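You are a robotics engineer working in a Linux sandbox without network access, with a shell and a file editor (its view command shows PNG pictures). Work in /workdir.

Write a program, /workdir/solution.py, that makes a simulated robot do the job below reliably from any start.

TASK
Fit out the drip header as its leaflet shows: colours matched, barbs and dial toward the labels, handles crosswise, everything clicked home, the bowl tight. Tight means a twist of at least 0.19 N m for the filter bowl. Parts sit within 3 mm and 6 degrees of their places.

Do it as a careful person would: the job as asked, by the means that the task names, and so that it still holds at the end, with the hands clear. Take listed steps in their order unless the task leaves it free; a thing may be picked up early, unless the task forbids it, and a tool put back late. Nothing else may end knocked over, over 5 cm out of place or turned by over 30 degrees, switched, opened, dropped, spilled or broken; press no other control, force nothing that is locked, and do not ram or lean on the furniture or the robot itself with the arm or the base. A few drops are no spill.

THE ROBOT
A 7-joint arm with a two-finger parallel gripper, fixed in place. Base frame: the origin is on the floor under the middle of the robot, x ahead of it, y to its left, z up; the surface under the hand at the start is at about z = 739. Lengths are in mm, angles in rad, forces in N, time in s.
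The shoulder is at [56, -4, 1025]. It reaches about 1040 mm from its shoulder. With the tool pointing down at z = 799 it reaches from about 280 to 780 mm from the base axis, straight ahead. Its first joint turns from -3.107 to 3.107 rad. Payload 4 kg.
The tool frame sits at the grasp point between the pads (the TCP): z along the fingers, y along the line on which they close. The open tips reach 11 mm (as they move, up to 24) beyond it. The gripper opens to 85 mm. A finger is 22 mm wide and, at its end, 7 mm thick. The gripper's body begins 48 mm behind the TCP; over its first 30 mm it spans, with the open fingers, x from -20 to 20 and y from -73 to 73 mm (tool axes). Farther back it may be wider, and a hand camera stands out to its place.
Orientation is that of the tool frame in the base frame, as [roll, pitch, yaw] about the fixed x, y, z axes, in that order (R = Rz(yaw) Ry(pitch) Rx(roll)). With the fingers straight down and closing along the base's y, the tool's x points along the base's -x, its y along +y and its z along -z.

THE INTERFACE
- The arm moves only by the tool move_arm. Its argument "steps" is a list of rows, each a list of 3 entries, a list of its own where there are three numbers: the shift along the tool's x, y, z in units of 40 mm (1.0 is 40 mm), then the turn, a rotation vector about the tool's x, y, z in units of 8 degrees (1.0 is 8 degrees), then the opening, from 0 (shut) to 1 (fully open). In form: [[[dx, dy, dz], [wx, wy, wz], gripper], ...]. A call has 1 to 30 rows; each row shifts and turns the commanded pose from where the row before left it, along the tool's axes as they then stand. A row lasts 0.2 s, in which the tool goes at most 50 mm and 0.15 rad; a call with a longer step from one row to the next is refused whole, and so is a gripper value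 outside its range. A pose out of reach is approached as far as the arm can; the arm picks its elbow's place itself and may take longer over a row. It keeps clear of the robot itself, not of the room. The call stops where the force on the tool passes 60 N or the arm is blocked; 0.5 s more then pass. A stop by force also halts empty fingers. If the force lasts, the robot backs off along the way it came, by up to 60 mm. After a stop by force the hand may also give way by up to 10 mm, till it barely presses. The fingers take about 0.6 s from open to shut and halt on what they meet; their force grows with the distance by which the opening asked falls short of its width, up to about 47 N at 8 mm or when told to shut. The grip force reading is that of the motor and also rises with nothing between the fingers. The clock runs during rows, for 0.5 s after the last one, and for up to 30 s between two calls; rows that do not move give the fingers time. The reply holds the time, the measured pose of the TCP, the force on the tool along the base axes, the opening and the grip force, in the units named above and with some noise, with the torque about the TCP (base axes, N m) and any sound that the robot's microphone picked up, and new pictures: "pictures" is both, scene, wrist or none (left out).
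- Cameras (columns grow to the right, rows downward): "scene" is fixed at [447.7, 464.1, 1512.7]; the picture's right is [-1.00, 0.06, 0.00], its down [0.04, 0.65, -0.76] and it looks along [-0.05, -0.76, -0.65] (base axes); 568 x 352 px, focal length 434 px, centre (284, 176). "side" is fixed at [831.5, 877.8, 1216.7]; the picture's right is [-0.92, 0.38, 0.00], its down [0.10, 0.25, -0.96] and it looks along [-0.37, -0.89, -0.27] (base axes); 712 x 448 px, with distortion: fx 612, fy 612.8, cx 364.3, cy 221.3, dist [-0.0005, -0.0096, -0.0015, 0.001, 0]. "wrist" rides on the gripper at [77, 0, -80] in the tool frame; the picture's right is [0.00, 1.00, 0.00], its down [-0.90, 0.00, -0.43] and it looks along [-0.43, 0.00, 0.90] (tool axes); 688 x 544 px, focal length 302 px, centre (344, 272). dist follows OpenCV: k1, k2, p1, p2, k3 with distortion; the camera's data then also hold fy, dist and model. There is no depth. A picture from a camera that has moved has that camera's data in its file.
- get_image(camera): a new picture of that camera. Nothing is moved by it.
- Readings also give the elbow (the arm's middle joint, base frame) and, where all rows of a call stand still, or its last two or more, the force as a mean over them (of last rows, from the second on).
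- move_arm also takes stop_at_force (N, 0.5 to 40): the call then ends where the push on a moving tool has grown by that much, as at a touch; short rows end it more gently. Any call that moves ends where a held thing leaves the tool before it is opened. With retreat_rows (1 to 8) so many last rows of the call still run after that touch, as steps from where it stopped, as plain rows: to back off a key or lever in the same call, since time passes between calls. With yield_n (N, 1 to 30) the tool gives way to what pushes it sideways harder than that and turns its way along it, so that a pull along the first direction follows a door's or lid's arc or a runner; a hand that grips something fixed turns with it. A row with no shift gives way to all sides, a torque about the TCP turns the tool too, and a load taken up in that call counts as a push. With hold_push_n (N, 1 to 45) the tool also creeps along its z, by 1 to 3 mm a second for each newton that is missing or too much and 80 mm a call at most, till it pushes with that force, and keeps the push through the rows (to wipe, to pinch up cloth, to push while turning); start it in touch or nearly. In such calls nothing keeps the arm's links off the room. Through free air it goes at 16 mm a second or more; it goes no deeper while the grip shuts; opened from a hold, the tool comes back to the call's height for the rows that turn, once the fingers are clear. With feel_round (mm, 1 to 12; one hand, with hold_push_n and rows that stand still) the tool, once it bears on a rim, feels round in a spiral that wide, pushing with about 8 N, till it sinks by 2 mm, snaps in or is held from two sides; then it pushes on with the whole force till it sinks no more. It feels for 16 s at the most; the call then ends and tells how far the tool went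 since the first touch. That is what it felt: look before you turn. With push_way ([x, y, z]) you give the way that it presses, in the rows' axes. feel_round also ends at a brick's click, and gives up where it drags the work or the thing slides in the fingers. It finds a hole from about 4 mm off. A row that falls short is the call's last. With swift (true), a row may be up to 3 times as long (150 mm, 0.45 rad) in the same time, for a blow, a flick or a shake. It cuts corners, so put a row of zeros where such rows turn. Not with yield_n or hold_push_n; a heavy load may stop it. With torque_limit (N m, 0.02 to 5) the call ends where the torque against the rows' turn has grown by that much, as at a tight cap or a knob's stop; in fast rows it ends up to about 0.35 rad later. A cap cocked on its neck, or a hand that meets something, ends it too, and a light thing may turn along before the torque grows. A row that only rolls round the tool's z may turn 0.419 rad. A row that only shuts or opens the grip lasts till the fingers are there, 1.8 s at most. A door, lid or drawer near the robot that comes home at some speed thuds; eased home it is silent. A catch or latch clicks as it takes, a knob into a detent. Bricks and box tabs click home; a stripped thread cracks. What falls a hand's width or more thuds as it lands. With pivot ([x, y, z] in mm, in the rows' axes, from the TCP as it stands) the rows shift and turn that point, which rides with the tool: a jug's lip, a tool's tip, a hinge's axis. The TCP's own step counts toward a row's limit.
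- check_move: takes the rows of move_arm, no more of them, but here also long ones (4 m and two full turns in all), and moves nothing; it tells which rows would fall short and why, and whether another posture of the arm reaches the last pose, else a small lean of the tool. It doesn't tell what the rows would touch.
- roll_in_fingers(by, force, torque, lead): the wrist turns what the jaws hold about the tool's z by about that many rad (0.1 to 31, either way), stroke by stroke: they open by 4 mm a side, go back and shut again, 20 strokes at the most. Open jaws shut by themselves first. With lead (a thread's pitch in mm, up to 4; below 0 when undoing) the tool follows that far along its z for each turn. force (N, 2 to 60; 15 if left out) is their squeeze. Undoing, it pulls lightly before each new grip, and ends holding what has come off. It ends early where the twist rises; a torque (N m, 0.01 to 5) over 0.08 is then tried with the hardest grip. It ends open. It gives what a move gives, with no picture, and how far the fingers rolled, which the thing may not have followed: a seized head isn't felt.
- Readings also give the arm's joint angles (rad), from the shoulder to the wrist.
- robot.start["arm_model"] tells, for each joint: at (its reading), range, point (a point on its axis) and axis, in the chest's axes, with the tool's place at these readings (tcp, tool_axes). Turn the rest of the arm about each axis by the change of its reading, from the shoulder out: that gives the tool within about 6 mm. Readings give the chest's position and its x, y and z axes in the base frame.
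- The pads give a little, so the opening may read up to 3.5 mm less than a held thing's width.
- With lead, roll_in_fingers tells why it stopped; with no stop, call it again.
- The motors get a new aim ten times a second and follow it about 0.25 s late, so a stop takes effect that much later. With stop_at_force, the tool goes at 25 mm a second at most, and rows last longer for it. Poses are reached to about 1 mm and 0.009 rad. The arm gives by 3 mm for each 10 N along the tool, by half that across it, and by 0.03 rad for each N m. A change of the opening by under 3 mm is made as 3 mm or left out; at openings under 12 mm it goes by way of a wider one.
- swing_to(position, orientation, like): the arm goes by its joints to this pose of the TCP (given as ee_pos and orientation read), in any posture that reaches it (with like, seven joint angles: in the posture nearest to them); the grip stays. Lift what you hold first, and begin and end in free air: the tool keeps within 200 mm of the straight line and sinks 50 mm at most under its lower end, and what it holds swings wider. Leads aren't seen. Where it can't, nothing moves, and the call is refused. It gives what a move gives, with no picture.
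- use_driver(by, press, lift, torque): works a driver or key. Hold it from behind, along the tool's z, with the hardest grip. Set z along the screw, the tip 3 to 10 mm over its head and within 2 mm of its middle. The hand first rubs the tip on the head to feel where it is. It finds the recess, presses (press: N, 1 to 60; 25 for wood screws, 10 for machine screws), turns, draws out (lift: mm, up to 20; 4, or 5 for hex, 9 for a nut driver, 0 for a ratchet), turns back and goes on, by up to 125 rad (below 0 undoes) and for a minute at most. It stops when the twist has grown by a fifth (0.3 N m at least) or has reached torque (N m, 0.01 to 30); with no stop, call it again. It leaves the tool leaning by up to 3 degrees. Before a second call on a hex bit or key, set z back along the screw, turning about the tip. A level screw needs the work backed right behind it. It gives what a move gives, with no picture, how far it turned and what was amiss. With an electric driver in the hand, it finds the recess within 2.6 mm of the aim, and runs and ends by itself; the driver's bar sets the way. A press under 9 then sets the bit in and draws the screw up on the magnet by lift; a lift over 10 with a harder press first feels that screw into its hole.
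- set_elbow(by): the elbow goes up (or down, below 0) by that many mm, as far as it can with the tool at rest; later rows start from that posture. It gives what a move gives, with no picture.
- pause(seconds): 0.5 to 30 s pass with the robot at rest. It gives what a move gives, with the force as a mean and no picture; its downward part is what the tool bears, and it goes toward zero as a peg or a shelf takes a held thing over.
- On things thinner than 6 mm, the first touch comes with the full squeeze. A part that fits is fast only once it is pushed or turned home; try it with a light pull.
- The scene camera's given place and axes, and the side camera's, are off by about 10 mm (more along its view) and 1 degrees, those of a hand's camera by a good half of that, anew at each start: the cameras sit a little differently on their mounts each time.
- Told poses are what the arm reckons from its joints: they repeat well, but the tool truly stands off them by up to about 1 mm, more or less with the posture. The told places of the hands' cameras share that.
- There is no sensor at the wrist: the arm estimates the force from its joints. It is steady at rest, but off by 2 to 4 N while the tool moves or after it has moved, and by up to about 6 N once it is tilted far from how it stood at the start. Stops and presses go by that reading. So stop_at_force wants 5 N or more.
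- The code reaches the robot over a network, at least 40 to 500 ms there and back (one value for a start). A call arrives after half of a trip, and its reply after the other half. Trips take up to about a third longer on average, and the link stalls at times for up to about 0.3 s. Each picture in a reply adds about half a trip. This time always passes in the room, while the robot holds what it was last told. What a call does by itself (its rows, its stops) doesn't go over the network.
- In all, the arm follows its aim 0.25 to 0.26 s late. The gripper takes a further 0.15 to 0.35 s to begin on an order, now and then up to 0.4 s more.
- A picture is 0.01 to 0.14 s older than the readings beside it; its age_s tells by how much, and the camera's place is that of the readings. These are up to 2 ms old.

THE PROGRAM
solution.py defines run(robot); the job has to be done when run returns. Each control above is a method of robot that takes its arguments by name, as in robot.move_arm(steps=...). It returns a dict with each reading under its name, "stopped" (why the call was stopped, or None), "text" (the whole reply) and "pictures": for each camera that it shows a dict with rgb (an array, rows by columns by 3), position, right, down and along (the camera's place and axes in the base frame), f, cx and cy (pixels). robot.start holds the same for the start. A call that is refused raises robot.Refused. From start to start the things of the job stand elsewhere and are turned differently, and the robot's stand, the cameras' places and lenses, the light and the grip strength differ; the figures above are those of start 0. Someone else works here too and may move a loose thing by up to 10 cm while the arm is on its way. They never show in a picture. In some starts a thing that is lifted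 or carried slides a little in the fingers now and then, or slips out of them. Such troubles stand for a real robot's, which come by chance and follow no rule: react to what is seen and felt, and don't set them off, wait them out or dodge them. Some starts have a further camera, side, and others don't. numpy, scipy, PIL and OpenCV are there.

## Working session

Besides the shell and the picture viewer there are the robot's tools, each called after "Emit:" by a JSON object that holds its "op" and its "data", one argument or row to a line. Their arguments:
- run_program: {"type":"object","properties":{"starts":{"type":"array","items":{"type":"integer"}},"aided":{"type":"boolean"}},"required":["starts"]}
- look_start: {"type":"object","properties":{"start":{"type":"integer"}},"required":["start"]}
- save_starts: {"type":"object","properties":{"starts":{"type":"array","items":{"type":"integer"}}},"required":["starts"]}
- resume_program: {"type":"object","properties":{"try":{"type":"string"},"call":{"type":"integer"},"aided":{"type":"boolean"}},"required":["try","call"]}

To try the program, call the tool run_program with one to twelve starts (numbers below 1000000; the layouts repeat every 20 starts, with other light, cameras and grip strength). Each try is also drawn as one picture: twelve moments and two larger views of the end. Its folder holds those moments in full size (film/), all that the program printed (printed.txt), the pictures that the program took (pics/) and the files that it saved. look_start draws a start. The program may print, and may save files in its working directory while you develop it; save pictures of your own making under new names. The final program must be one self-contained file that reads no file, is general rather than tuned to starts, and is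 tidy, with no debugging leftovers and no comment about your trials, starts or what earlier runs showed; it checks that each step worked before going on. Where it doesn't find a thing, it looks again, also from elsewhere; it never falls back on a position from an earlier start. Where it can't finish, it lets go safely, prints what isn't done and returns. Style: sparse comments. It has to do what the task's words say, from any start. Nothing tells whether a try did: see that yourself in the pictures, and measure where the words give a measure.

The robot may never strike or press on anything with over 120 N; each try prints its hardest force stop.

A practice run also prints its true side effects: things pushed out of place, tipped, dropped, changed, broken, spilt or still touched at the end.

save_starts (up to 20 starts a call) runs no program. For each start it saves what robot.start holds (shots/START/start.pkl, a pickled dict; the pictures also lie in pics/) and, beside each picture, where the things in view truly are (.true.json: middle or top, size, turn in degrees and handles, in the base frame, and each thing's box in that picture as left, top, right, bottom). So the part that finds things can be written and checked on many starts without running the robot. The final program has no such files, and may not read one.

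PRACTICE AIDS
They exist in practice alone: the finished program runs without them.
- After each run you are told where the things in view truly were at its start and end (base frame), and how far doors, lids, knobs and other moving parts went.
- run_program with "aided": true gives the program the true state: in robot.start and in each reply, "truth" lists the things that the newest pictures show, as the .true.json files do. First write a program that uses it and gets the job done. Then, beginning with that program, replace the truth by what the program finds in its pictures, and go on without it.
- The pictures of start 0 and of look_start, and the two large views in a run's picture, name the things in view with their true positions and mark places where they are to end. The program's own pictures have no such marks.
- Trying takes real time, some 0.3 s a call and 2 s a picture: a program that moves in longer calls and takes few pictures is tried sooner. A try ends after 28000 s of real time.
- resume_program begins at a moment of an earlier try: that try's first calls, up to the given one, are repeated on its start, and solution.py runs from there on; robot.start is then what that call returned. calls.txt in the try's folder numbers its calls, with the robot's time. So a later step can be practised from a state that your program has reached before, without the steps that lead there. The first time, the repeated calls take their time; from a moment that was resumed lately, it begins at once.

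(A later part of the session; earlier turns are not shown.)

```bash
cd /workdir && cat dev/h_log.py dev/h_run.py dev/h_short.py dev/blk.py dev/rp.py dev/pairs.py dev/mkpairs.py; cat /tmp/v.py /tmp/w.py; cat dev/sim.py
```

```text
import pickle, os, time, re, traceback
np.set_printoptions(precision=1, suppress=True, linewidth=220)
NAMES={'cartridge':'flow cartridge','tap':'line tap','handle':'tap handle','gauge':'pressure gauge','spine':'filter spine','disc pack':'filter disc pack','bowl':'filter bowl'}
class D: log=None; t=0; n=0; pic=0; truth={}; P=None; quiet=False
def tname(p): return (p.colour+' ' if p.colour in COLOURS else '')+NAMES.get(p.name,p.name)
def log(*a):
    if D.log: print(*[f'{x:.1f}' if isinstance(x,(float,np.floating)) else x for x in a],file=D.log,flush=True)
def hv(v): return np.asarray(v,float)@D.P.scene.header[:3,:3]
def vs_truth(p,T=None):
    T=p.pose if T is None else T; t=D.truth.get(tname(p))
    if not t or T is None: return ''
    c=apply(T,(p.corners.max(0)+p.corners.min(0))/2); hy=heading(D.P.scene.header[:3,0])/DEG
    return f"[err {hv(c-t['centre'])} true {apply(inv(D.P.scene.header),t['centre'])} yaw {wrap(t['yaw']-hy,360):.0f} tilt {t['tilt']}]"
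def rel(T):
    F=inv(D.P.scene.header)@T; return f'{F[:3,3]} rv{rotvec(F[:3,:3])/DEG}'
class Spy:
    def __init__(s,r): s.r=r; s.start=r.start; s.Refused=r.Refused
    def __getattr__(s,name):
        def call(**k):
            try: x=getattr(s.r,name)(**k)
            except s.Refused as e: D.n+=1; log('    REFUSED',name,str(e)[:200]); raise
            D.n+=1; D.t=x.get('time',D.t)
            if name=='get_image': D.pic+=1; D.truth={t['name']:t for t in x.get('truth',[])}
            extra=' | '.join(l for l in x.get('text','').split('\n') if l and not re.match(r'(time|ee_pos|orientation|wrist_force|ft_torque|finger_gap|grasp_force|joint|elbow|chest|mean force|picture)',l))
            opts={a:b for a,b in k.items() if a in('stop_at_force','hold_push_n','feel_round','torque')}
            if name!='get_image' and (x.get('stopped') or 'heard' in extra or 'hold_push_n' in k or name=='roll_in_fingers'):
                T=pose(Rotation.from_euler('xyz',x['orientation']).as_matrix(),x['ee_pos']); P=D.P
                log(f'    c{D.n} t{D.t:.0f}',*opts.items(),'foot' if P.held else 'tcp',apply(inv(P.scene.header),(T@P.hold if P.held else T)[:3,3]) if P.scene else '','F',np.array(x['wrist_force']).round(),'gap',x['finger_gap'],extra[:200])
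            return x
        return call
def wrapm(cls,name,after=None,before=None):
    old=getattr(cls,name)
    def new(self,*a,**k):
        b=before(self,*a) if before else None
        x=old(self,*a,**k)
        if after: after(self,x,b,*a)
        return x
    setattr(cls,name,new)
def state():
    sc=D.P.scene
    return dict(model=D.P.model,H=sc.header,eye=D.P.eye,white=sc.white,leaflet=sc.leaflet.corners,opening=D.P.arm.opening,
                things={str(t):(t.pose,t.last,getattr(t,'home',0),getattr(t,'fitted',0),getattr(t,'moves',0)) for t in sc.things})
def b_adv(self,p):
    log(f'## {p} c{D.n} t{D.t:.0f} pic{D.pic} cpu{time.process_time():.0f}')
    if not D.quiet: s=state(); s['model']=vars(s['model']); pickle.dump(s,open(f'state_{D.n}.pkl','wb'))
wrapm(Job,'advance',before=b_adv)
_plan_for=plan_for
def plan_for(pilot,p):
    t=time.process_time(); pl=_plan_for(pilot,p)
    log('  plan',p,'none' if not pl else f'{"F" if pl.final else "s"}{pl.cost:.1f} {tilt_of(p.pose@pl.grasp.tool)/DEG:.0f}/{tilt_of(pl.place.goal@pl.grasp.tool)/DEG:.0f} w{pl.grasp.width} tcp{pl.grasp.tool[:3,3]} open{pl.place.opening}',f'up{p.pose[2,2]:.2f} cpu{time.process_time()-t:.1f}')
    return pl
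def a_follow(self,x,b,p,T,view,afresh):
    sc=self.scene
    log('  hover' if afresh else '  down',f'pic{D.pic}','LOST' if p.pose is None else f'moved {hv(p.last-apply(b,p.middle))} apart {p.apart(b,p.pose):.1f} score {sc.judge(p,p.pose,sc.sights(p,p.pose,[view]))[0]:.2f}',vs_truth(p),'REPLAN' if x is None else '')
wrapm(Hand,'follow',a_follow,lambda self,p,*a:p.pose)
def a_pick(self,x,b,p,g):
    if x: log('  picked gap',self.arm.gap,f'ref {self.reference[0]:.2f} off',apply(self.reference[1],p.middle)-apply(self.gripped,p.middle),rotvec(self.reference[1][:3,:3]@self.gripped[:3,:3].T)/DEG)
    else: log('  not picked')
wrapm(Hand,'pick',a_pick)
def a_seen(self,x,b,*a): D.seen=getattr(D,'seen',[])+[x]
wrapm(Hand,'seen_hold',a_seen)
def b_check(self): D.seen=[]
def a_check(self,x,b):
    p=self.pilot.held; s,T=D.seen[0]; R=self.reference[1]
    log(f'  hold pic{D.pic} score {s:.2f} n{len(D.seen)} diff',apply(T,p.middle)-apply(R,p.middle),rotvec(T[:3,:3]@R[:3,:3].T)/DEG,f'apart {p.apart(T,R):.1f}','' if self.pilot.hold is self.gripped else f'SLID {p.apart(self.pilot.hold,self.gripped):.1f}',vs_truth(p,self.arm.tool@self.pilot.hold))
wrapm(Hand,'check_hold',a_check,b_check)
wrapm(Hand,'is_in',lambda self,x,b:log('  in' if x else '  NOT in','foot',self.foot()))
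wrapm(Hand,'press',lambda self,x,b,p:log('  pressed foot',x,'click',self.arm.clicked))
wrapm(Hand,'set_down',lambda self,x,b,g:log('  set down',self.foot()-(g[2,3]-TABLE)))
def a_measure(self,x,b,p,views): log(f'  measure pic{D.pic} {x[0]:.2f}',rel(x[1]),vs_truth(p,x[1]))
wrapm(Scene,'measure',a_measure)
wrapm(Job,'inspect',lambda self,x,b,p,v,home:log('  ->',p,'home',home,'fitted',p.fitted))
def a_update(self,x,b,view,*w):
    for t,T in zip(self.things,b):
        if t.pose is not T: log(f'  update pic{D.pic}',t,'LOST' if t.pose is None else 'found' if T is None else f'apart {t.apart(T,t.pose):.0f} up {T[2,2]:.1f}>{t.pose[2,2]:.1f}',vs_truth(t))
wrapm(Scene,'update',a_update,lambda self,*a:[t.pose for t in self.things])
def b_recover(self): log('  TROUBLE',re.sub(r'\s+',' ',traceback.format_exc().strip().split('\n')[-1]),'@',[f.name for f in traceback.extract_tb(__import__('sys').exc_info()[2])][1:])
wrapm(Job,'recover',before=b_recover)
wrapm(Pilot,'__init__',before=lambda self,r:setattr(D,'P',self))
wrapm(Job,'do',before=lambda self:log(f'surveyed t{D.t:.0f} missing',[str(t) for t in self.scene.things if t.pose is None]))
_run=run
def run(robot):
    D.log=open('log.txt','a')
    _run(Spy(robot))
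    log(f'END t{D.t:.0f} cpu{time.process_time():.0f} calls{D.n} pics{D.pic}',[str(p) for p in D.P.scene.parts if not p.fitted])
def do(self):
    log(f'surveyed t{D.t:.0f} missing',[str(t) for t in self.scene.things if t.pose is None])
    n=int(os.getcwd().split('start')[-1].split('_')[0]); cols=COLOURS[n%3:n%3+2]
    for _, parts in itertools.groupby(self.scene.parts, type):
        self.fit([p for p in parts if p.colour in cols or p.colour not in COLOURS])
Job.do=do
TRIES=6
# blk.py RUN_DIR pattern [maxblocks] : blocks of log.txt whose text matches
import sys,re
L=open(f'/workdir/runs/{sys.argv[1]}/log.txt').read().split('## ')
n=0
for b in L:
    if re.search(sys.argv[2],b):
        n+=1
        if n>int(sys.argv[3] if len(sys.argv)>3 else 99): break
        b=re.sub(r'stopped in row \d+: ','',b); b=re.sub(r'the force on the tool changed by.*','TOUCH',b); b=re.sub(r'; the co.*','',b); b=b.replace('the tool went since the first touch:','went').replace('it sank and bears again, or is held from two sides','SANK')
        b=re.sub(r"\('(\w)\w*', ([\d.]+)\)",r'\1\2',b); b=re.sub(r'  +',' ',b).replace('[ ','[')
        print('## '+b.rstrip())
# helpers to reload pictures and states of a logged run
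exec(open('/workdir/dev/L.py').read())
def load_state(run,call=None,pic_no=None):
    d=f'/workdir/runs/{run}'
    if call is None:
        heads=[(int(c),int(p)) for c,p in __import__('re').findall(r'## .* c(\d+) t\d+ pic(\d+)',open(d+'/log.txt').read())]
        call=[c for c,p in heads if p<pic_no][-1]
    s=pickle.load(open(f'{d}/state_{call}.pkl','rb')); sc=Scene(s['H'],list(COLOURS)); sc.white=s['white']; sc.leaflet=Solid(s['leaflet'],'print')
    for t in sc.things:
        T,last,t.home,t.fitted,t.moves=s['things'][str(t)]; t.put(T); t.last=last
    sc.by={str(t):t for t in sc.things}; sc.eye=s['eye']; sc.model=Kinematics.__new__(Kinematics); vars(sc.model).update(s['model'])
    return sc
def view_of(run,n,sc,gap):
    return View(pic(sorted(_g.glob(f'/workdir/runs/{run}/pics/*_wrist.png'))[n]),gap,sc.eye,sc)
def overlay(v,solids,im=None,col=(0,255,0)):
    im=gam(v,.7) if im is None else im
    for s in solids:
        p=v.cast(s)
        if len(p): cv2.polylines(im,[cv2.convexHull(np.rint(p*8).astype(np.int32))],True,col,1,cv2.LINE_AA,3)
    return im
# pairs.py run:refpic:checkpic ... side-by-side crops
import sys,glob,cv2,numpy as np
out=[]
for a in sys.argv[1:]:
    r,*ns=a.split(':'); fs=sorted(glob.glob(f'/workdir/runs/{r.replace("_","_start")}/pics/*_wrist.png'))
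    for n in ns:
        im=cv2.imread(fs[int(n)])[190:490,224:464]; im=(255*(im/255.)**.7).astype(np.uint8); cv2.putText(im,f'{r} {n}',(4,14),0,.5,(0,255,255)); out.append(im)
while len(out)%8: out.append(out[0]*0)
cv2.imwrite('/tmp/m.png',np.vstack([np.hstack(out[i:i+8]) for i in range(0,len(out),8)]))
# mkpairs.py RUN : replays the picks of aided logged runs -> dev/pairs_RUN.pkl
exec(open('/workdir/dev/rp.py').read())
import re
def vec(s): return np.array(s.split(),float)
out=[]
for d in sorted(_g.glob(f'/workdir/runs/{sys.argv[1]}_start*')):
    run=os.path.basename(d)
    for b in open(d+'/log.txt').read().split('## ')[1:]:
        if 'picked gap' not in b or '  hold pic' not in b: continue
        call=int(re.search(r' c(\d+) t',b)[1]); sc=load_state(run,call); plans=re.findall(r'plan (.*?) [Fs]\d.* w(\d+) tcp',b)
        name=re.match(r'(.*?) c\d',b)[1]
        if len(re.findall('  plan ',b))>1: continue
        p=sc.by[name]; w=int(plans[-1][1])
        if p.pose is None: continue
        h,dn=int(re.search(r'hover pic(\d+)',b)[1]),int(re.search(r'down pic(\d+)',b)[1]); gap=float(re.search(r'picked gap ([\d.]+)',b)[1])
        sc.review(p,view_of(run,h,sc,w+18)); 
        if p.pose is None: continue
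        Th=p.pose
        p.put(sc.polish(p,p.pose,[view_of(run,dn,sc,w+18)],1.0)[1]); v=view_of(run,dn+1,sc,gap)
        G=inv(v.tool)@p.pose; G[1,3]-=apply(G,p.middle)[1]
        m=re.search(r'hold pic(\d+).*?true \[(.*?)\] yaw (-?\d+) tilt (\d+)',b); m0=re.search(r'down pic.*?true \[(.*?)\] yaw (-?\d+) tilt (\d+)',b)
        if not m or not m0: continue
        out.append(dict(run=run,call=call,name=name,w=w,gap=gap,ref=dn+1,chk=int(m[1]),G=G,P=p.pose,Ph=Th,true=(apply(sc.header,vec(m[2])),int(m[3]),int(m[4])),true0=(apply(sc.header,vec(m0[1])),int(m0[2]),int(m0[3]))))
pickle.dump(out,open(f'/workdir/dev/pairs_{sys.argv[1]}.pkl','wb')); print(len(out))
exec(open('/workdir/dev/rp.py').read())
A,Z,PV=np.arange(-8,8.1,.5),np.arange(-14,14.1,.5),np.arange(-.4,.41,.025)
res=[]
for d in pickle.load(open('/workdir/dev/pairs_011.pkl','rb'))[int(sys.argv[1])::2]:
    sc=load_state(d['run'],d['call']); p=sc.by[d['name']]
    v=view_of(d['run'],d['ref'],sc,d['gap']); c=view_of(d['run'],d['chk'],sc,d['gap']); G=d['G']
    I=Imprint(v,p,G,d['w']); F=edge_field(c); t=time.time(); S=I.scores(c,F,A,Z,PV); s0=I.scores(c,F,[0],[0],[0])[0,0,0]
    res.append((d,len(I.points),S.astype(np.float32),s0,I.pads,p.middle,apply(inv(c.tool),d['true'][0])-apply(inv(v.tool),d['true0'][0]),(p.corners.max(0)+p.corners.min(0))/2,time.time()-t))
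pickle.dump(res,open(f'/tmp/sl_{sys.argv[1]}.pkl','wb'))
exec(open('/workdir/dev/rp.py').read())
A,Z,PV=np.arange(-8,8.1,.5),np.arange(-14,14.1,.5),np.arange(-.4,.41,.025)
R=sorted(pickle.load(open('/tmp/sl_0.pkl','rb'))+pickle.load(open('/tmp/sl_1.pkl','rb')),key=lambda r:(r[0]['name'].split()[-1],r[0]['run']))
a,z,pv=np.meshgrid(A,Z,PV,indexing='ij'); pen=float(sys.argv[1])*(np.abs(a)*1.5+np.abs(z)+np.abs(pv)*40)
ok=collections.defaultdict(list)
for d,n,S,s0,pads,mid,tr,cen,dt in R:
    k=np.unravel_index((S-pen).argmax(),S.shape); M=pose(t=pads+[a[k],0,z[k]])@turn(pv[k],EY)@pose(t=-pads); c=apply(d['G'],cen); est=apply(M,c)-c
    if S[k]-s0<.08 and s0>.5 and np.hypot(tr[0],tr[2])<2: ok[d['name'].split()[-1]].append(round(float(s0),2)); continue
    print(d['run'][9:],d['name'],d['chk'],'n',n,f's0 {s0:.2f} best {S[k]:.2f} at',a[k],z[k],round(pv[k]/DEG),'est',est[::2].round(1),'true',tr[::2].round(1),'tilt',d['true0'][2],d['true'][2])
print({k:(len(v),min(v)) for k,v in ok.items()},dt)
# offline stand-in: sim.py [-v] [-t] starts...   (-t: troubles)
exec(open('/workdir/dev/L.py').read())
import traceback
RGB={'wood':(120,75,45),'black':(48,52,58),'grey':(75,85,97),'white':(215,222,235),'pale':(205,212,225),'red':(170,35,35),'green':(30,130,60),'yellow':(190,155,25),'blue':(35,75,170),'orange':(205,90,25),'print':(170,178,190)}
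LOOSE={'cartridge':59,'tap':60,'handle':112,'gauge':58.5,'spine':59.5,'disc pack':70,'bowl':67}
def load_scene(s,noise=0,rng=None):
    H,eye,white,L,th=pickle.load(open(f'/workdir/dev/scene_{s}.pkl','rb')); sc=Scene(H,list(COLOURS)); sc.leaflet=Solid(L,'print'); sc.white=np.array([140,140,128.])
    for t in sc.things:
        T=th[str(t)][0]
        if not isinstance(t,Spine): T=shifted(T,(TABLE-apply(T,t.corners)[:,2].min())*EZ)
        t.put(shifted(T,rng.normal(0,noise,3)*[1,1,0]) if noise else T)
    return sc,eye
class Sim:
    class Refused(Exception): pass
    def __init__(s,n,troubles=False,verbose=False):
        s.start=pickle.load(open(f'/workdir/shots/{n%20}/start.pkl','rb')); s.K=Kinematics(s.start); s.q=np.array(s.start['joint angles']); s.gap=85.; s.t=0
        s.W,s.eye=load_scene(n); s.held=None; s.rng=np.random.default_rng(n); s.tr=troubles; s.v=verbose; s.home=set(); s.notes=[]; s.pics=0; s.moved=set(); s.heard=''
    def note(s,*a):
        m=' '.join(map(str,a)); 
        if not s.notes or s.notes[-1].split('|')[0]!=m.split('|')[0]: s.notes.append(m); log('   !',m)
    def rep(s,st=None):
        T=s.K.forward(s.q); h,s.heard=s.heard,''
        return {'ee_pos':T[:3,3],'orientation':Rotation.from_matrix(T[:3,:3]).as_euler('xyz'),'joint angles':s.q.copy(),'finger_gap':s.gap,'wrist_force':[0,0,0],'ft_torque':[0,0,0],'stopped':st,'text':h,'time':s.t}
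    def get_image(s,camera):
        s.t+=.3; s.pics+=1; T=s.K.forward(s.q); C=T@s.eye; M=T@MOUNT; o=C[:3,3]; f=302; h,w=272,344
        u,v=np.meshgrid((np.arange(w)*2+.5-343.5)/f,(np.arange(h)*2+.5-271.5)/f); rays=np.stack([u,v,u*0+1],-1)@C[:3,:3].T
        depth=np.where(rays[...,2]<-.01,(TABLE-o[2])/np.minimum(rays[...,2],-.01),1e5); im=np.where(s.W.on_table(o+rays*depth[...,None],-12)[...,None],[140,140,128.],[190,190,190.])
        own=[(x,t) for t in s.W.things for x in t.solids]+[(x,None) for x in s.W.fixed+s.W.labels+[s.W.leaflet]+placed(finger_solids(round(s.gap)),T)]
        for so,t in own:
            c=(so.corners-o)@C[:3,:3]
            if c[:,2].max()<5: continue
            if c[:,2].min()<5: x0,x1,y0,y1=0,w,0,h
            else:
                p=(c[:,:2]/c[:,2:]*f+[344,272])/2; x0,y0=np.clip(p.min(0)-1,0,[w,h]).astype(int); x1,y1=np.clip(p.max(0)+2,0,[w,h]).astype(int)
            if x1<=x0 or y1<=y0: continue
            r=rays[y0:y1,x0:x1]; d=so.crossing(o,o+r.reshape(-1,3)).reshape(r.shape[:2]); m=(d<depth[y0:y1,x0:x1])&(d>0)
            if not m.any(): continue
            col=np.ones((m.sum(),1))*RGB[so.colour]
            if t is not None and t.shading:
                P=apply(inv(t.pose),o+r[m]*d[m,None])
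                if isinstance(t,Bowl): col[P[:,2]<28]*=.75
                if isinstance(t,Spine): col[(P[:,2]>10)&(P[:,2]<72)&(np.arctan2(P[:,1],P[:,0])%(np.pi/2)<.4)]*=.35
                if isinstance(t,Handle): col[(P[:,2]<.1)&(np.abs(P[:,:2]).max(1)<3.7)]*=.4
            depth[y0:y1,x0:x1][m]=d[m]; im[y0:y1,x0:x1][m]=col
        im=cv2.GaussianBlur(cv2.resize(im.astype(np.uint8),(688,544)),(0,0),.8); s.im=im
        truth=[{'name':tname(t),'centre':apply(t.pose,(t.corners.max(0)+t.corners.min(0))/2),'yaw':heading(t.pose[:3,0])/DEG,'tilt':round(np.arccos(min(t.pose[2,2],1))/DEG)} for t in s.W.parts]
        return {'truth':truth,'time':s.t,'pictures':{'wrist':{'rgb':im,'position':M[:3,3],'right':M[:3,0],'down':M[:3,1],'along':M[:3,2],'f':f,'cx':344,'cy':272}}}
    def floor(s,p,P):
        off=apply(inv(s.W.header),P[:3,3])-[p.x,0,0]; d=np.hypot(*off[:2])
        if P[2,2]>.98 and d<10: return TABLE+((p.seat if p in s.home else LOOSE[p.name]) if d<1.3 or off[2]<p.rim-2 else p.rim)
        return TABLE+P[2,3]-apply(P,p.corners)[:,2].min()
    def fall(s,p):
        spot=p.last*[1,1,0]+TABLE*EZ
        for k in range(200):
            T=p.resting(p.rests[s.rng.integers(len(p.rests))] if not isinstance(p,(Gauge,Tap,Bowl,Spine)) else p.rests[1],s.rng.uniform(0,6.3),spot+s.rng.normal(0,40+k,3)*[1,1,0])
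            if s.W.on_table(T[:3,3],30) and clearance(T,p.balls,s.W.solids(p))>8: break
        p.put(T)
    def visit(s,q):
        T=s.K.forward(q); s.q=q
        if s.held: s.held.put(T@s.hold)
        for name,sol in [('fixed',s.W.fixed+[s.W.leaflet])]+[(str(t),t.solids) for t in s.W.things if t is not s.held]:
            c=clearance(T,hand_balls(round(s.gap)),sol,1)
            if c<(-.2 if s.gap>1 else -2): s.note('hand hits',name,'|',round(c,1),'t',round(s.t))
            if s.held and not(np.hypot(*(s.held.pose[:2,3]-s.W.seat(s.held)[:2,3]))<6 or isinstance(s.held,Spine) and 'rack' in name):
                c=clearance(s.held.pose,s.held.balls,sol,1)
                if c<-1: s.note(s.held,'hits',name,'|',round(c,1),'t',round(s.t))
        if lowest(T,hand_balls(round(s.gap)))<TABLE-.3: s.note('hand hits table |',round(lowest(T,hand_balls(round(s.gap)))-TABLE,1),round(s.t))
        if s.tr:
            for p in s.W.near(T[:3,3],170,s.held):
                if p not in s.moved and not isinstance(p,Spine):
                    s.moved.add(p)
                    if s.rng.random()<.12:
                        for k in range(50):
                            N=p.on_spot(turn(s.rng.uniform(0,6.3))@p.pose,p.last*[1,1,0]+TABLE*EZ+level(s.rng.uniform(0,6.3))*s.rng.uniform(40,100))
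                            if s.W.on_table(N[:3,3],40) and clearance(N,p.balls,s.W.solids(p))>15: p.put(N); s.note('MOVED',p); break
            if s.held and s.held.pose[2,3]>TABLE+100 and T[2,3]>TABLE+140:
                r=s.rng.random()
                if r<.002: p,s.held=s.held,None; s.gap=0; s.fall(p); s.note('DROPPED',p); return 'the held thing left the tool'
                if r<.006: s.hold=pose(t=-T[2,:3]*[1,0,1]*s.rng.uniform(2,5))@turn(s.rng.normal(0,.04),EY)@s.hold; s.note('SLID',s.held)
    def swing_to(s,position,orientation,like):
        a,b=s.q,np.array(like); d=np.abs(b-a).max(); s.t+=2+d/.45
        for q in np.linspace(a,b,int(d*8)+2)[1:]:
            if st:=s.visit(q): return s.rep(st)
        return s.rep()
    def pause(s,seconds): s.t+=seconds; return s.rep()
    def fingers(s,g,T):
        if s.held and g>s.gap+2:
            p,s.held=s.held,None; z=s.floor(p,p.pose)
            if s.W.in_seat(p,p.pose): p.put(frame(EZ,p.pose[:3,1],[*s.W.seat(p)[:2,3],p.pose[2,3] if isinstance(p,Cartridge) else z]))
            elif p.pose[2,3]-z>6: s.note('let fall',p,round(p.pose[2,3]-z)); s.fall(p)
            else: p.put(p.on_spot(frame(EZ,p.pose[:3,1]) if p.pose[2,2]>.95 else p.pose,p.last*[1,1,0]+TABLE*EZ))
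        if not s.held and g<s.gap-2:
            for p in s.W.parts:
                for l in p.grips if p.pose is not None else ():
                    P=apply(inv(T)@p.pose,np.linspace(l.start,l.end,20)); tip=fingertip(l.width); m=(np.abs(P[:,0])<12)&(P[:,2]<tip+1)&(P[:,2]>tip-38)&(np.abs(P[:,1])<s.gap/2-l.width/2+1)
                    if m.any() and g<l.width and (l.ways is None or abs((inv(T)@p.pose)[1,:3]@l.ways[0])>.95):
                        s.held,s.hold=p,inv(T)@p.pose; s.hold[1,3]-=P[m,1].mean(); s.gap=l.width-1.2; s.home.discard(p); return
        if not s.held: s.gap=g
    def bottom(s,T):
        "how far the tool may sink"
        if s.held: P=T@s.hold; return P[2,3]-s.floor(s.held,P),s.held
        for p in s.W.parts:
            tip=apply(T,(0,0,fingertip(s.gap)-1.3))
            if abs(s.gap-p.press_gap)<2 and s.W.in_seat(p,p.pose) and np.hypot(*(tip-p.pose[:3,3])[:2])<4 and abs(tip[2]-p.pose[2,3]-p.height)<9: return tip[2]-p.pose[2,3]-p.height,p
        return 1e3,None
    def move_arm(s,steps,stop_at_force=None,hold_push_n=None,feel_round=None,**k):
        assert 1<=len(steps)<=30
        T=s.K.forward(s.q); s.t+=.8
        for d,w,g in steps:
            assert np.linalg.norm(d)*40<=50 and np.linalg.norm(w)*8*DEG<=.15 and 0<=g<=1,(d,w)
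            N=T@pose(rot(np.array(w)*8*DEG),np.array(d)*40); s.t+=max(.2,np.linalg.norm(d)*40/25 if stop_at_force else 0); st=None
            if hold_push_n:
                if feel_round and s.held:
                    off=(s.W.seat(s.held)[:3,3]-(N@s.hold)[:3,3])*[1,1,0]; s.t+=3
                    if np.linalg.norm(off)<feel_round+1: N=shifted(N,off)
                room,p=s.bottom(N)
                if p and hold_push_n>=28 and room<3 and s.W.in_seat(p,p.pose) and p not in s.home:
                    s.home.add(p); s.heard='heard: snap' if p.clicks else ''
                    if not s.held: p.put(shifted(p.pose,(p.seat+TABLE-p.pose[2,3])*EZ))
                N=shifted(N,-min(s.bottom(N)[0],40 if feel_round else 6)*EZ)
            room,p=s.bottom(N)
            if room<-.1 and N[2,3]<T[2,3]-.01:
                N=shifted(N,-room*EZ); st='force'
                if not stop_at_force: s.note('unguarded contact',p,round(room,1))
            if isinstance(s.held,Bowl) and s.W.in_seat(s.held,s.held.pose) and s.held.pose[2,3]<TABLE+67.5 and N[2,3]>T[2,3]+1: return s.rep('force')
            T=N; q=s.K.track(s.q,T)
            if q is None: s.note('row short |',round(s.t)); return s.rep('short')
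            s.fingers(g*85,T)
            if st:=s.visit(q) or st: return s.rep(st)
        return s.rep()
    def roll_in_fingers(s,**k):
        s.t+=80; b=s.W.parts[-1]; b.put(shifted(b.pose,(TABLE+59-b.pose[2,3])*EZ)); s.home.add(b); return s.rep('the twist at the wrist rose')
exec(open('/workdir/dev/h_log.py').read())
def one(n,tr,v):
    r=Sim(n,tr,v); D.log=open(f'/tmp/sim_{n}.txt','w'); D.quiet=True; D.n=D.pic=0
    P=Pilot(Spy(r)); P.scene,P.eye=load_scene(n,1.0,r.rng); P.watching=True; t0=time.process_time()
    try:
        with contextlib.redirect_stdout(open(os.devnull,'w')): Job(P).do()
    except Exception: traceback.print_exc()
    bad=[str(p) for p in r.W.parts if not(r.W.true_to_seat(p) and (p in r.home or isinstance(p,Pack)))]
    L=open(f'/tmp/sim_{n}.txt').read()
    odd=collections.Counter(m[:60] for m in re.findall(r'plan (.*? (?:none|F(?:[4-9]|\d\d)\.\d \S+|s(?:9|\d\d)\.\d \S+))',L)+re.findall(r'Trouble: (.*) @',L)+re.findall('not picked|SLID|pressed|update',L))
    print(f'== {n} t{r.t:.0f} cpu{time.process_time()-t0:.0f} pics{r.pics}','BAD '+str(bad[:3]) if bad else 'ok',dict(odd),r.notes[:12],flush=True)
    return r,P
if __name__=='__main__':
    for n in [int(a) for a in sys.argv[1:] if a.isdigit()]: r,P=one(n,'-t' in sys.argv,'-v' in sys.argv)
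```

View /workdir/start0/pics/000_scene.png

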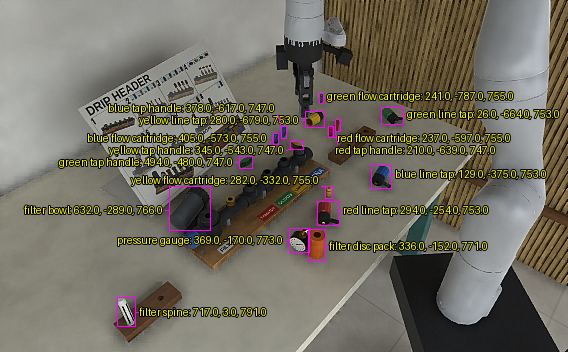

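```bash
cd /workdir && python3 dev/blk.py 011_start10 '^gauge' | cut -c1-230 | head -70
```

```text
## gauge c268 t454 pic67 cpu51
 plan gauge s9.7 16/16 w45 tcp[0. 20.9 41.3] open63 up0.01 cpu0.4
 hover pic68 moved [0.5 0.2 -0.3] apart 1.2 score 0.74 [err [0.1 0.6 -0.1] true [144.9 -115.4 11. ] yaw -143 tilt 90] 
 down pic69 moved [-0.4 -0.5 -0.1] apart 1.0 score 0.73 [err [-0.2 0.2 -0.3] true [144.9 -115.4 11. ] yaw -143 tilt 90] 
 c282 t473 foot [165.5 -143.8 86.2] F [-0. 1. -2.] gap 33.6 the held thing left the tool
 TROUBLE <run_path>.Trouble: the arm stopped: the held thing left the tool
## gauge c284 t477 pic70 cpu52
 update pic71 gauge found [err [-0.6 1. -0.7] true [129.9 -119.4 11. ] yaw -118 tilt 90]
 plan gauge s9.4 11/11 w45 tcp[0. 24. 44.6] open63 up0.06 cpu0.3
 hover pic72 moved [0.9 -0.8 -0.5] apart 5.9 score 0.67 [err [0.5 0.4 0.3] true [129.9 -119.4 11. ] yaw -118 tilt 90] 
 down pic73 moved [-0.1 0. -0.1] apart 1.2 score 0.61 [err [0.4 0.5 0. ] true [129.9 -119.4 11. ] yaw -118 tilt 90] 
 picked gap 45.2 ref 0.70 off [-1.2 -0.4 1.2] [0. 3.1 0.3]
 hold pic75 score 0.88 n1 diff [0.9 0. -0.4] [0.7 0.1 0.2] apart 1.1 [err [0.9 0.4 -0.4] true [139.9 -204.4 61. ] yaw -60 tilt 84]
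 set down 0.1
## gauge c306 t507 pic75 cpu55
 plan gauge s6.8 49/38 w45 tcp[0. 13.3 56.3] open63 up0.06 cpu0.3
 hover pic76 moved [-0.1 0. -0.6] apart 1.2 score 0.74 [err [-0.2 0.6 0.3] true [140.9 -204.4 11. ] yaw -60 tilt 90] 
 down pic77 moved [0.2 0. -0.3] apart 0.8 score 0.83 [err [-0. 0.7 0.4] true [140.9 -204.4 11. ] yaw -60 tilt 90] 
 c321 t531 foot [171.2 -186.2 85.5] F [-3. 2. -2.] gap 32.5 the held thing left the tool
 TROUBLE <run_path>.Trouble: the arm stopped: the held thing left the tool
## gauge c323 t535 pic78 cpu57
 update pic79 gauge found [err [-0.1 0.8 0.3] true [75.9 -181.4 11. ] yaw 8 tilt 90]
 plan gauge s6.9 54/38 w45 tcp[0. 16.3 60.3] open63 up-0.03 cpu0.3
 hover pic80 moved [0.3 -0.8 -0.3] apart 3.0 score 0.77 [err [0.2 -0. -0.7] true [75.9 -181.4 11. ] yaw 8 tilt 90] 
 down pic81 moved [0. 0.2 0.1] apart 0.8 score 0.82 [err [0.2 0.1 -0.5] true [75.9 -181.4 11. ] yaw 8 tilt 90] 
 picked gap 45.2 ref 0.82 off [-2.2 -0.2 5.1] [0. 0.1 -0.2]
 hold pic83 score 0.63 n16 diff [1.7 -0. -4.9] [-0.1 0.7 -0. ] apart 5.7 SLID 5.7 [err [3.1 2.5 2.7] true [69. -0.4 143. ] yaw -60 tilt 1]
 c346 t578 s8 foot [68.1 -0.9 74.8] F [0. 0. -1.] gap 45.2 TOUCH
 NOT in foot 74.8
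 c347 t585 h8 f3 foot [73.1 2. 62.5] F [0. 1. -0.] gap 45.2 went [1.2, -5.7, -12.3] | SANK
 in foot 62.5
 measure pic85 0.58 [73.2 2.6 56.6] rv[0. 0. -58.2] [err [5.2 2.9 -2.4] true [68. -0.4 94. ] yaw -63 tilt 0]
 -> gauge home False fitted False
## gauge c352 t589 pic85 cpu61
 plan gauge F0.4 0/0 w22 tcp[0. 0. 54.4] open40 up1.00 cpu0.2
 measure pic86 0.12 [73.2 2.7 56.5] rv[-0. 0. -58.] [err [5.2 3. -2.5] true [68. -0.4 94. ] yaw -63 tilt 0]
 hover pic86 LOST REPLAN
 not picked
## gauge c354 t595 pic86 cpu61
 TROUBLE <run_path>.Trouble: the gauge is nowhere to be seen @ ['new', 'advance', 'find']
```

```bash
cd /workdir && python3 dev/blk.py 011_start13 '^yellow cartridge' | cut -c1-230 | head -60; ls runs | tr '\n' ' '; ls runs/011_start0 | head -8; ls runs/011_start0/film
```

```text
## yellow cartridge c86 t180 pic18 cpu35
 plan yellow cartridge F2.7 0/0 w14 tcp[0. 0. 46.4] open32 up1.00 cpu2.2
 hover pic19 moved [-0.9 -0.4 -0. ] apart 0.9 score 0.84 [err [-0.3 -0.4 -0. ] true [607.3 138. 16.1] yaw -124 tilt 0] 
 down pic20 moved [0. 0.2 -0. ] apart 0.2 score 0.77 [err [-0.3 -0.3 -0. ] true [607.3 138. 16.1] yaw -124 tilt 0] 
 picked gap 14.0 ref 0.59 off [-1.2 0.1 -0.8] [-0.1 -6.2 0. ]
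 hold pic22 score 0.23 n16 diff [1.2 -0.1 0.8] [0.1 6.2 -0. ] apart 3.0 SLID 12.3 [err [-0.7 2.8 5.5] true [260.3 -0.1 125.1] yaw -92 tilt 1]
 c104 t211 s16 foot [260. 1.8 75.8] F [-0. -0. 0.] gap 14.0 TOUCH
 NOT in foot 75.6
 c105 t219 h19 f3 foot [266.8 -13.1 58.3] F [-1. 0. 0.] gap 14.0 went [-11.5, -6.7, -18.3] | SANK
 in foot 58.1
 c106 t221 h28 foot [266.9 -13.5 57.8] F [-8. -1. 29.] gap 14.0 
 measure pic24 -0.29 [265.9 -13.4 57.8] rv[-0. -0. 119.9] [err [-19.4 44.6 51.6] true [285.3 -58.1 22.1] yaw -148 tilt 90]
 measure pic25 0.04 [267.3 -13.7 57.8] rv[0. -0. 120.] [err [-18. 44.3 51.6] true [285.3 -58.1 22.1] yaw -148 tilt 90]
 measure pic26 0.00 [266.9 -13.5 51.8] rv[0. 0. 120.] [err [-18.4 44.6 45.6] true [285.3 -58.1 22.1] yaw -148 tilt 90]
 TROUBLE <run_path>.Trouble: the yellow cartridge is not in its seat @ ['new', 'advance', 'new', 'inspect']
## yellow cartridge c118 t253 pic26 cpu40
 update pic27 yellow cartridge found [err [3.5 -4.9 8.9] true [285.3 -58.1 22.1] yaw -148 tilt 90]
 plan yellow cartridge F1.6 0/0 w14 tcp[0. 0. 46.4] open32 up1.00 cpu0.6
 hover pic28 moved [2.1 -1.8 -14.9] apart 15.1 score 0.85 [err [5.6 -6.7 -6. ] true [285.3 -58.1 22.1] yaw -148 tilt 90] REPLAN
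 not picked
## yellow cartridge c123 t264 pic28 cpu41
 plan yellow cartridge F1.8 0/0 w14 tcp[0. 0. 46.4] open32 up1.00 cpu0.4
 hover pic29 moved [-0.1 0.1 0. ] apart 0.2 score 0.81 [err [5.4 -6.6 -6. ] true [285.3 -58.1 22.1] yaw -148 tilt 90] 
 down pic30 moved [-0.8 0.5 -0. ] apart 1.0 score 0.74 [err [4.6 -6.1 -6. ] true [285.3 -58.1 22.1] yaw -149 tilt 90] 
 c132 t276 foot [291.2 -64.9 13.2] F [-1. 0. -0.] gap 0.0 the held thing left the tool
 TROUBLE <run_path>.Trouble: the arm stopped: the held thing left the tool
## yellow cartridge c135 t283 pic31 cpu42
 update pic32 yellow cartridge found [err [0.2 -0.5 -0.2] true [289.3 -52. 22.1] yaw 3 tilt 90]
 plan yellow cartridge s7.5 0/0 w14 tcp[-0. 22.7 16. ] open32 up-0.00 cpu0.2
 hover pic33 moved [-0. -0.1 0. ] apart 0.5 score 0.80 [err [0.2 -0.6 -0.1] true [289.3 -52. 22.1] yaw 3 tilt 90] 
 down pic34 moved [-0. -0.1 0. ] apart 0.1 score 0.67 [err [0.1 -0.7 -0.1] true [289.3 -52. 22.1] yaw 3 tilt 90] 
 picked gap 13.7 ref 0.29 off [0.2 0. -0.4] [0.1 -1. -0.1]
 hold pic36 score 0.91 n1 diff [-0.1 -0.1 0.2] [-0. -0.5 0.1] apart 0.3 [err [0.4 0.3 0.4] true [459.3 -181. 57.1] yaw 98 tilt 90]
 c152 t310 s7 foot [444.5 -180.9 7.3] F [-0. 2. 1.] gap 13.7 TOUCH
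 set down 0.2
## yellow cartridge c155 t315 pic36 cpu42
 plan yellow cartridge s6.2 38/52 w14 tcp[-0. 21.2 34. ] open32 up-0.00 cpu0.3
 hover pic37 moved [-0.5 1.7 -0.1] apart 1.9 score 0.89 [err [-0.8 0.8 -0.2] true [460.3 -179. 7.1] yaw -86 tilt 90] 
 down pic38 moved [0.4 -0.3 0.1] apart 0.5 score 0.85 [err [-0.4 0.5 -0.1] true [460.3 -179. 7.1] yaw -86 tilt 90] 
 picked gap 14.0 ref 0.81 off [-0. -0.6 -0. ] [0.4 -0.8 -0.2]
 hold pic40 score 0.73 n1 diff [-0.1 0.1 0.1] [-0. 0.2 0. ] apart 0.3 [err [-0.1 0.5 -0.1] true [460.3 -181. 66.1] yaw -1 tilt 3]
 set down 0.7
## yellow cartridge c178 t353 pic40 cpu43
 plan yellow cartridge F1.6 0/0 w14 tcp[0. 0. 46.4] open32 up1.00 cpu0.8
 hover pic41 moved [-1. -1.4 0. ] apart 1.7 score 0.88 [err [-1.4 -0.4 -0.1] true [460.3 -181. 16.1] yaw -1 tilt 0] 
 down pic42 moved [-0.1 -0.1 0. ] apart 0.1 score 0.84 [err [-1.5 -0.5 -0.1] true [460.3 -181. 16.1] yaw -1 tilt 0] 
 picked gap 14.0 ref 0.75 off [-1.2 0. -0.6] [-0.2 -5.9 -0. ]
 hold pic44 score 0.15 n16 diff [1.2 -0. 0.6] [0.2 5.9 0. ] apart 2.9 SLID 7.5 [err [0.1 1.5 2.6] true [260.3 1.9 126.1] yaw 29 tilt 0]
 c199 t386 s16 foot [260.3 4.9 71.8] F [-2. 0. -1.] gap 13.7 TOUCH
 NOT in foot 71.6
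 c200 t400 h19 f3 foot [260.4 6.1 66.3] F [-1. -0. 1.] gap 13.7 went [-0.5, -1.1, -4.7] | SANK
 in foot 66.1
 c201 t402 h28 foot [259.9 6.3 66.2] F [-9. -1. 29.] gap 13.7 
 measure pic46 0.49 [259.9 5.1 60.2] rv[0. 0. 121.2] [err [-0.4 2.1 -5. ] true [260.3 2.9 81.1] yaw 33 tilt 17]
 -> yellow cartridge home False fitted False
002_start0 003_start1 003_start6 004_start0 004_start10 004_start13 004_start14 004_start5 004_start6 005_start21 005_start22 005_start23 005_start24 005_start27 005_start28 005_start29 005_start30 006_start0 006_start13 006_start5 006_start6 007_start0 007_start5 007_start6 008_start13 008_start14 008_start5 008_start6 009_start0 009_start13 009_start14 009_start5 009_start6 010_start31 010_start32 010_start35 010_start36 010_start37 010_start38 010_start39 011_start0 011_start10 011_start13 011_start14 011_start22 011_start32 011_start5 011_start6 calls.txt
film
film.png
log.txt
pics
printed.txt
solution.py
state_123.pkl
00_0s.png
01_34s.png
02_87s.png
03_117s.png
04_156s.png
05_195s.png
06_259s.png
07_328s.png
08_411s.png
09_520s.png
10_641s.png
11_835s.png
```

```bash
cd /workdir && for s in 5 6; do echo "=== $s"; python3 dev/blk.py 011_start$s '^spine' | cut -c1-200 | head -48; done
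```

```text
=== 5
## spine c315 t556 pic71 cpu53
 plan spine F0.4 0/0 w15 tcp[0. 0. 53.6] open33 up1.00 cpu0.4
 hover pic72 moved [-0.3 -0.3 0.1] apart 0.4 score 0.72 [err [-1.4 -0.4 0.2] true [-199.8 32. 52.1] yaw 2 tilt 0] 
 down pic73 moved [-0.4 -0.2 -0. ] apart 0.4 score 0.16 [err [-1.7 -0.6 0.2] true [-199.8 32. 52.1] yaw 2 tilt 0] 
 picked gap 14.8 ref -0.01 off [0.4 -0. -5.8] [-0.3 -1.3 0.3]
 hold pic75 score -0.36 n16 diff [0.9 -0.2 4. ] [0.1 -1. -0.2] apart 4.4 SLID 22.1 [err [0.2 -2.1 -10.8] true [0.3 0.1 155.1] yaw -16 tilt 0]
 in foot 59.9
 c335 t588 h20 foot [0.1 0.9 59.9] F [-2. 1. 20.] gap 14.8 
 c336 t590 h30 foot [-0.4 3.3 59.2] F [-1. -1. 29.] gap 14.8 
 c337 t592 h40 foot [-2.4 8.7 56.2] F [4. -2. 38.] gap 14.8 
 measure pic77 0.18 [-1.9 6.4 62.2] rv[-0. -0. 122.1] [err [44.5 -71.4 100.1] true [-46.4 77.9 8.1] yaw 61 tilt 90]
 update pic78 bowl apart 54 up -0.1>-0.0 [err [-10. -21.4 -0.2] true [-15.3 128.8 27.1] yaw 153 tilt 92]
 measure pic78 -0.08 [-2.7 8.2 56.2] rv[-0. -0. 119.9] [err [43.6 -69.7 94.1] true [-46.4 77.9 8.1] yaw 61 tilt 90]
 measure pic79 -0.30 [-1.2 10.3 56.2] rv[0. 0. 120.] [err [45.2 -67.6 94.1] true [-46.4 77.9 8.1] yaw 61 tilt 90]
 TROUBLE <run_path>.Trouble: the spine is not in its seat @ ['new', 'advance', 'new', 'inspect']
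## spine c350 t615 pic79 cpu57
 update pic80 spine found [err [-16.1 -4.3 38. ] true [-46.4 77.9 8.1] yaw 61 tilt 90]
 plan spine F0.8 0/0 w15 tcp[0. 0. 86.4] open33 up1.00 cpu0.8
 hover pic81 moved [15.2 4.1 -38.5] apart 100.8 score 0.74 [err [-0.9 -0.2 -0.6] true [-46.4 77.9 8.1] yaw 61 tilt 90] REPLAN
 not picked
## spine c354 t626 pic81 cpu59
 plan spine s8.5 3/3 w15 tcp[0.5 22.7 4. ] open33 up0.05 cpu0.9
 hover pic82 moved [2.8 0.9 -0. ] apart 5.1 score 0.74 [err [1.9 0.6 -0.6] true [-46.4 77.9 8.1] yaw 61 tilt 90] 
 down pic83 moved [0.2 -0.2 0. ] apart 0.7 score 0.67 [err [2.2 0.5 -0.6] true [-46.4 77.9 8.1] yaw 61 tilt 90] 
 picked gap 14.8 ref 0.68 off [-0.3 0.3 1.8] [-0.2 0.3 0.4]
 hold pic85 score 0.72 n1 diff [-0.5 0.3 -2.6] [-0.3 -0.9 0.7] apart 3.4 SLID 3.4 [err [-0.3 -2.7 3.2] true [-139.8 -87.6 58.1] yaw -1 tilt 94]
 c371 t649 s7 foot [-141.3 -44.7 9.8] F [-1. 1. 3.] gap 14.8 TOUCH
 set down 2.3
## spine c374 t654 pic85 cpu61
 plan spine F4.1 57/30 w15 tcp[0.3 13.3 77. ] open33 up0.05 cpu0.3
 hover pic86 moved [-2. -1.6 -0.2] apart 3.1 score 0.87 [err [-1.5 -3.4 2.5] true [-140.5 -88.3 7.1] yaw 1 tilt 90] 
 down pic87 moved [0.1 0.2 0. ] apart 0.3 score 0.63 [err [-1.4 -3.2 2.6] true [-140.5 -88.3 7.1] yaw 1 tilt 90] 
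 picked gap 14.8 ref 0.55 off [-0.4 -0.1 3.3] [-0.4 0.3 0.4]
 hold pic89 score 0.66 n1 diff [1.1 0. -0.9] [0.4 -1.1 -0.4] apart 2.4 SLID 2.4 [err [-4.1 -1.2 4.1] true [3.1 1.5 150.1] yaw 68 tilt 177]
 c399 t696 s8 foot [-0.3 -0.1 61.9] F [-1. -1. 3.] gap 14.8 TOUCH
 in foot 61.8
 c400 t698 h20 foot [-0.5 1.1 62. ] F [-4. 1. 19.] gap 14.8 
 c401 t699 h30 foot [-0.8 1.5 61.5] F [-6. 2. 30.] gap 14.8 
 c402 t701 h40 foot [-1.3 2. 53.3] F [-4. 3. 35.] gap 14.8 
 c403 t703 h40 foot [-1.8 1.6 47. ] F [-7. 5. 36.] gap 14.8 
 c404 t705 h40 foot [-1.8 1.6 41.4] F [-7. 4. 38.] gap 14.8 
 c405 t707 h40 foot [-2.3 1.1 36.4] F [-5. 4. 35.] gap 14.8 
 measure pic91 0.58 [5. 1.3 36.4] rv[-0. 0. 106.] [err [4.7 1.2 -21.7] true [0.3 0.1 104.1] yaw 68 tilt 180]
 -> spine home False fitted False
## spine c410 t712 pic91 cpu63
 plan spine F0.5 0/0 w15 tcp[0. 0. 70.7] open33 up1.00 cpu0.5
 hover pic92 moved [6.7 -11.3 -21.4] apart 25.1 score 0.70 [err [11.4 -10.1 -43.1] true [0.3 0.1 104.1] yaw 68 tilt 180] REPLAN
 not picked
=== 6
## spine c444 t750 pic94 cpu61
 plan spine F0.4 0/0 w15 tcp[0. 0. 53.6] open33 up1.00 cpu0.4
 hover pic95 moved [0.4 -0.3 -0. ] apart 0.5 score 0.85 [err [0.3 1. 0.4] true [-178.9 -31.2 51.8] yaw -13 tilt 0] 
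 down pic96 moved [-0.2 -0.5 -0. ] apart 0.6 score 0.16 [err [0.1 0.5 0.4] true [-178.9 -31.2 51.8] yaw -13 tilt 0] 
 picked gap 14.8 ref 0.23 off [-0.3 -0.1 -3.2] [0. 0.2 0.1]
 hold pic98 score -0.09 n16 diff [0.2 -0.1 2.4] [0.1 -1. 0. ] apart 2.6 SLID 14.5 [err [-0.2 0.8 -11.9] true [0.1 0.7 154.8] yaw -29 tilt 0]
 in foot 58.7
 c464 t780 h20 foot [-0.1 0.4 58.5] F [-6. -4. 19.] gap 14.8 
 c465 t782 h30 foot [-0.2 0.6 58.5] F [-9. -6. 30.] gap 14.8 
 c466 t784 h40 foot [-0.8 2.4 58.1] F [-9. -6. 39.] gap 14.8 
 measure pic100 -0.37 [-0.1 2.6 59.5] rv[0. 0. 76.9] [err [-99.2 57. 82.7] true [99.1 -54.4 22.8] yaw 89 tilt 90]
 measure pic101 0.09 [-0.8 2.4 64.1] rv[0. 0. 75.] [err [-99.9 56.9 87.3] true [99.1 -54.4 22.8] yaw 89 tilt 90]
 measure pic102 -0.30 [-0.8 2.4 64.1] rv[-0. -0. 75.] [err [-99.9 56.8 87.3] true [99.1 -54.4 22.8] yaw 89 tilt 90]
 TROUBLE <run_path>.Trouble: the spine is not in its seat @ ['new', 'advance', 'new', 'inspect']
## spine c477 t805 pic102 cpu63
 update pic103 spine found [err [-132.5 226.3 -15.5] true [99.1 -54.4 22.8] yaw 89 tilt 90]
 plan spine s9.5 15/15 w15 tcp[0. 21.9 -1.9] open33 up0.00 cpu0.2
 hover pic104 moved [5.2 -16.2 38.5] apart 104.4 score 0.53 [err [-127.2 210. 23. ] true [99.1 -54.4 22.8] yaw 89 tilt 90] REPLAN
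 not picked
## spine c481 t812 pic104 cpu64
 plan spine F0.8 0/0 w15 tcp[0. 0. 86.4] open33 up1.00 cpu0.5
 hover pic105 moved [-23.2 1.9 -38.6] apart 109.7 score 0.73 [err [-150.5 212. -15.7] true [99.1 -54.4 22.8] yaw 89 tilt 90] REPLAN
 not picked
## spine c484 t818 pic105 cpu65
 plan spine none up-0.02 cpu0.3
 plan spine s7.0 7/7 w15 tcp[0.1 22.5 43. ] open33 up-0.02 cpu0.3
 hover pic106 moved [1.2 0.1 -0.8] apart 1.6 score 0.86 [err [1.3 0.3 -0.3] true [-55.7 184.7 26.8] yaw -22 tilt 92] 
 down pic107 moved [-0.3 -0.1 0.1] apart 0.6 score 0.74 [err [1. 0.2 -0.3] true [-55.7 184.7 26.8] yaw -22 tilt 92] 
 picked gap 49.5 ref 0.73 off [0.2 -0.3 -0.9] [0.2 -0.7 -0. ]
 update pic109 spine LOST 
 hold pic109 score 0.87 n1 diff [0.5 -0.1 -0.4] [-0.8 -0.4 0. ] apart 0.9 [err [1.2 -1. -0.8] true [-179.8 101.8 76.8] yaw -29 tilt 93]
 set down -0.5
## spine c503 t843 pic109 cpu67
 update pic111 spine found [err [-298. 129.6 -15.6] true [99.1 -54.4 22.8] yaw 89 tilt 90]
 plan spine none up-0.04 cpu0.3
 plan spine s7.2 5/5 w15 tcp[-0.1 22.5 43. ] open33 up-0.04 cpu0.3
 hover pic112 moved [-1. 0.5 -0.5] apart 1.5 score 0.86 [err [0.1 -0.3 -0.2] true [-179.8 101.8 26.8] yaw -11 tilt 92] 
 down pic113 moved [0.2 0.2 0.1] apart 1.0 score 0.83 [err [0.2 -0.2 -0.3] true [-179.8 101.8 26.8] yaw -11 tilt 92] 
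 picked gap 49.5 ref 0.84 off [-0.4 -0. -0.6] [0. -0.3 0.1]
 hold pic115 score 0.86 n1 diff [0.2 0. -0.1] [-0.6 -0.1 -0. ] apart 0.3 [err [-0.4 -0.2 0.1] true [-298.9 -19.1 76.8] yaw -12 tilt 94]
 set down -0.1
## spine c528 t880 pic115 cpu69
 plan spine s7.2 5/5 w15 tcp[-0.1 22.5 43. ] open33 up-0.04 cpu0.3
 hover pic116 moved [-110.2 -148.2 0.1] apart 220.4 score 0.50 [err [-408.1 -18.6 -15.5] true [99.1 -54.4 22.8] yaw 89 tilt 90] REPLAN
 not picked
```

```bash
cd /workdir && for s in 0 5 6 10 13 14 22 32; do echo "== $s picks $(grep -c 'picked gap' runs/011_start$s/log.txt)"; awk '/^## /{h=$0} /left the tool|slipped out|thud|rattle|heard: [^s]/{print h " || " $0}' runs/011_start$s/log.txt | cut -c1-190; done
```

```text
== 0 picks 15
== 5 picks 18
## spine c413 t718 pic92 cpu64 ||     c444 t761 tcp [101.  197.6 300.5] F [-2.  2.  3.] gap 33.2 heard: thud
== 6 picks 20
== 10 picks 16
## yellow tap c142 t246 pic35 cpu41 ||     c155 t271 foot [471.6 154.5  91.4] F [ 0.  2. -2.] gap 0.0 stopped in row 3: the held thing left the tool; the commanded pose is now the measured o
## yellow tap c142 t246 pic35 cpu41 ||   TROUBLE <run_path>.Trouble: the arm stopped: stopped in row 3: the held thing left the tool; the commanded pose is now the measured one @ ['new', 'ad
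## gauge c268 t454 pic67 cpu51 ||     c282 t473 foot [ 165.5 -143.8   86.2] F [-0.  1. -2.] gap 33.6 stopped in row 3: the held thing left the tool; the commanded pose is now the measured on
## gauge c268 t454 pic67 cpu51 ||   TROUBLE <run_path>.Trouble: the arm stopped: stopped in row 3: the held thing left the tool; the commanded pose is now the measured one @ ['new', 'advance
## gauge c306 t507 pic75 cpu55 ||     c321 t531 foot [ 171.2 -186.2   85.5] F [-3.  2. -2.] gap 32.5 stopped in row 3: the held thing left the tool; the commanded pose is now the measured on
## gauge c306 t507 pic75 cpu55 ||   TROUBLE <run_path>.Trouble: the arm stopped: stopped in row 3: the held thing left the tool; the commanded pose is now the measured one @ ['new', 'advance
== 13 picks 17
## yellow cartridge c123 t264 pic28 cpu41 ||     c132 t276 foot [291.2 -64.9  13.2] F [-1.  0. -0.] gap 0.0 stopped in row 3: the held thing left the tool; the commanded pose is now the meas
## yellow cartridge c123 t264 pic28 cpu41 ||   TROUBLE <run_path>.Trouble: the arm stopped: stopped in row 3: the held thing left the tool; the commanded pose is now the measured one @ ['new
== 14 picks 15
== 22 picks 17
## green cartridge c21 t49 pic9 cpu27 ||     c33 t93 foot [267.5 -12.3 103.7] F [ 4.  2. -1.] gap 0.0 stopped: the held thing left the tool; the commanded pose is now the measured one
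## green cartridge c21 t49 pic9 cpu27 ||   TROUBLE <run_path>.Trouble: the arm stopped on its way: the held thing left the tool; the commanded pose is now the measured one @ ['new', 'advance
## yellow tap c143 t263 pic36 cpu40 ||     c158 t289 foot [430.  118.9 148.3] F [-2.  0. -0.] gap 0.0 heard: thud | stopped: the held thing left the tool; the commanded pose is now the measu
## yellow tap c143 t263 pic36 cpu40 ||   TROUBLE <run_path>.Trouble: the arm stopped on its way: the held thing left the tool; the commanded pose is now the measured one @ ['new', 'advance',
## green handle c212 t390 pic50 cpu45 ||     c237 t430 foot [196.4   1.3 112.7] F [-0. -1. -0.] gap 34.0 heard: thud
== 32 picks 20
## blue cartridge c45 t108 pic15 cpu28 ||     c60 t125 foot [479.2  50.6  94. ] F [-1.  1. -1.] gap 0.0 heard: thud | stopped in row 4: the held thing left the tool; the commanded pose is no
## blue cartridge c45 t108 pic15 cpu28 ||   TROUBLE <run_path>.Trouble: the arm stopped on its way: stopped in row 4: the held thing left the tool; the commanded pose is now the measured one
```

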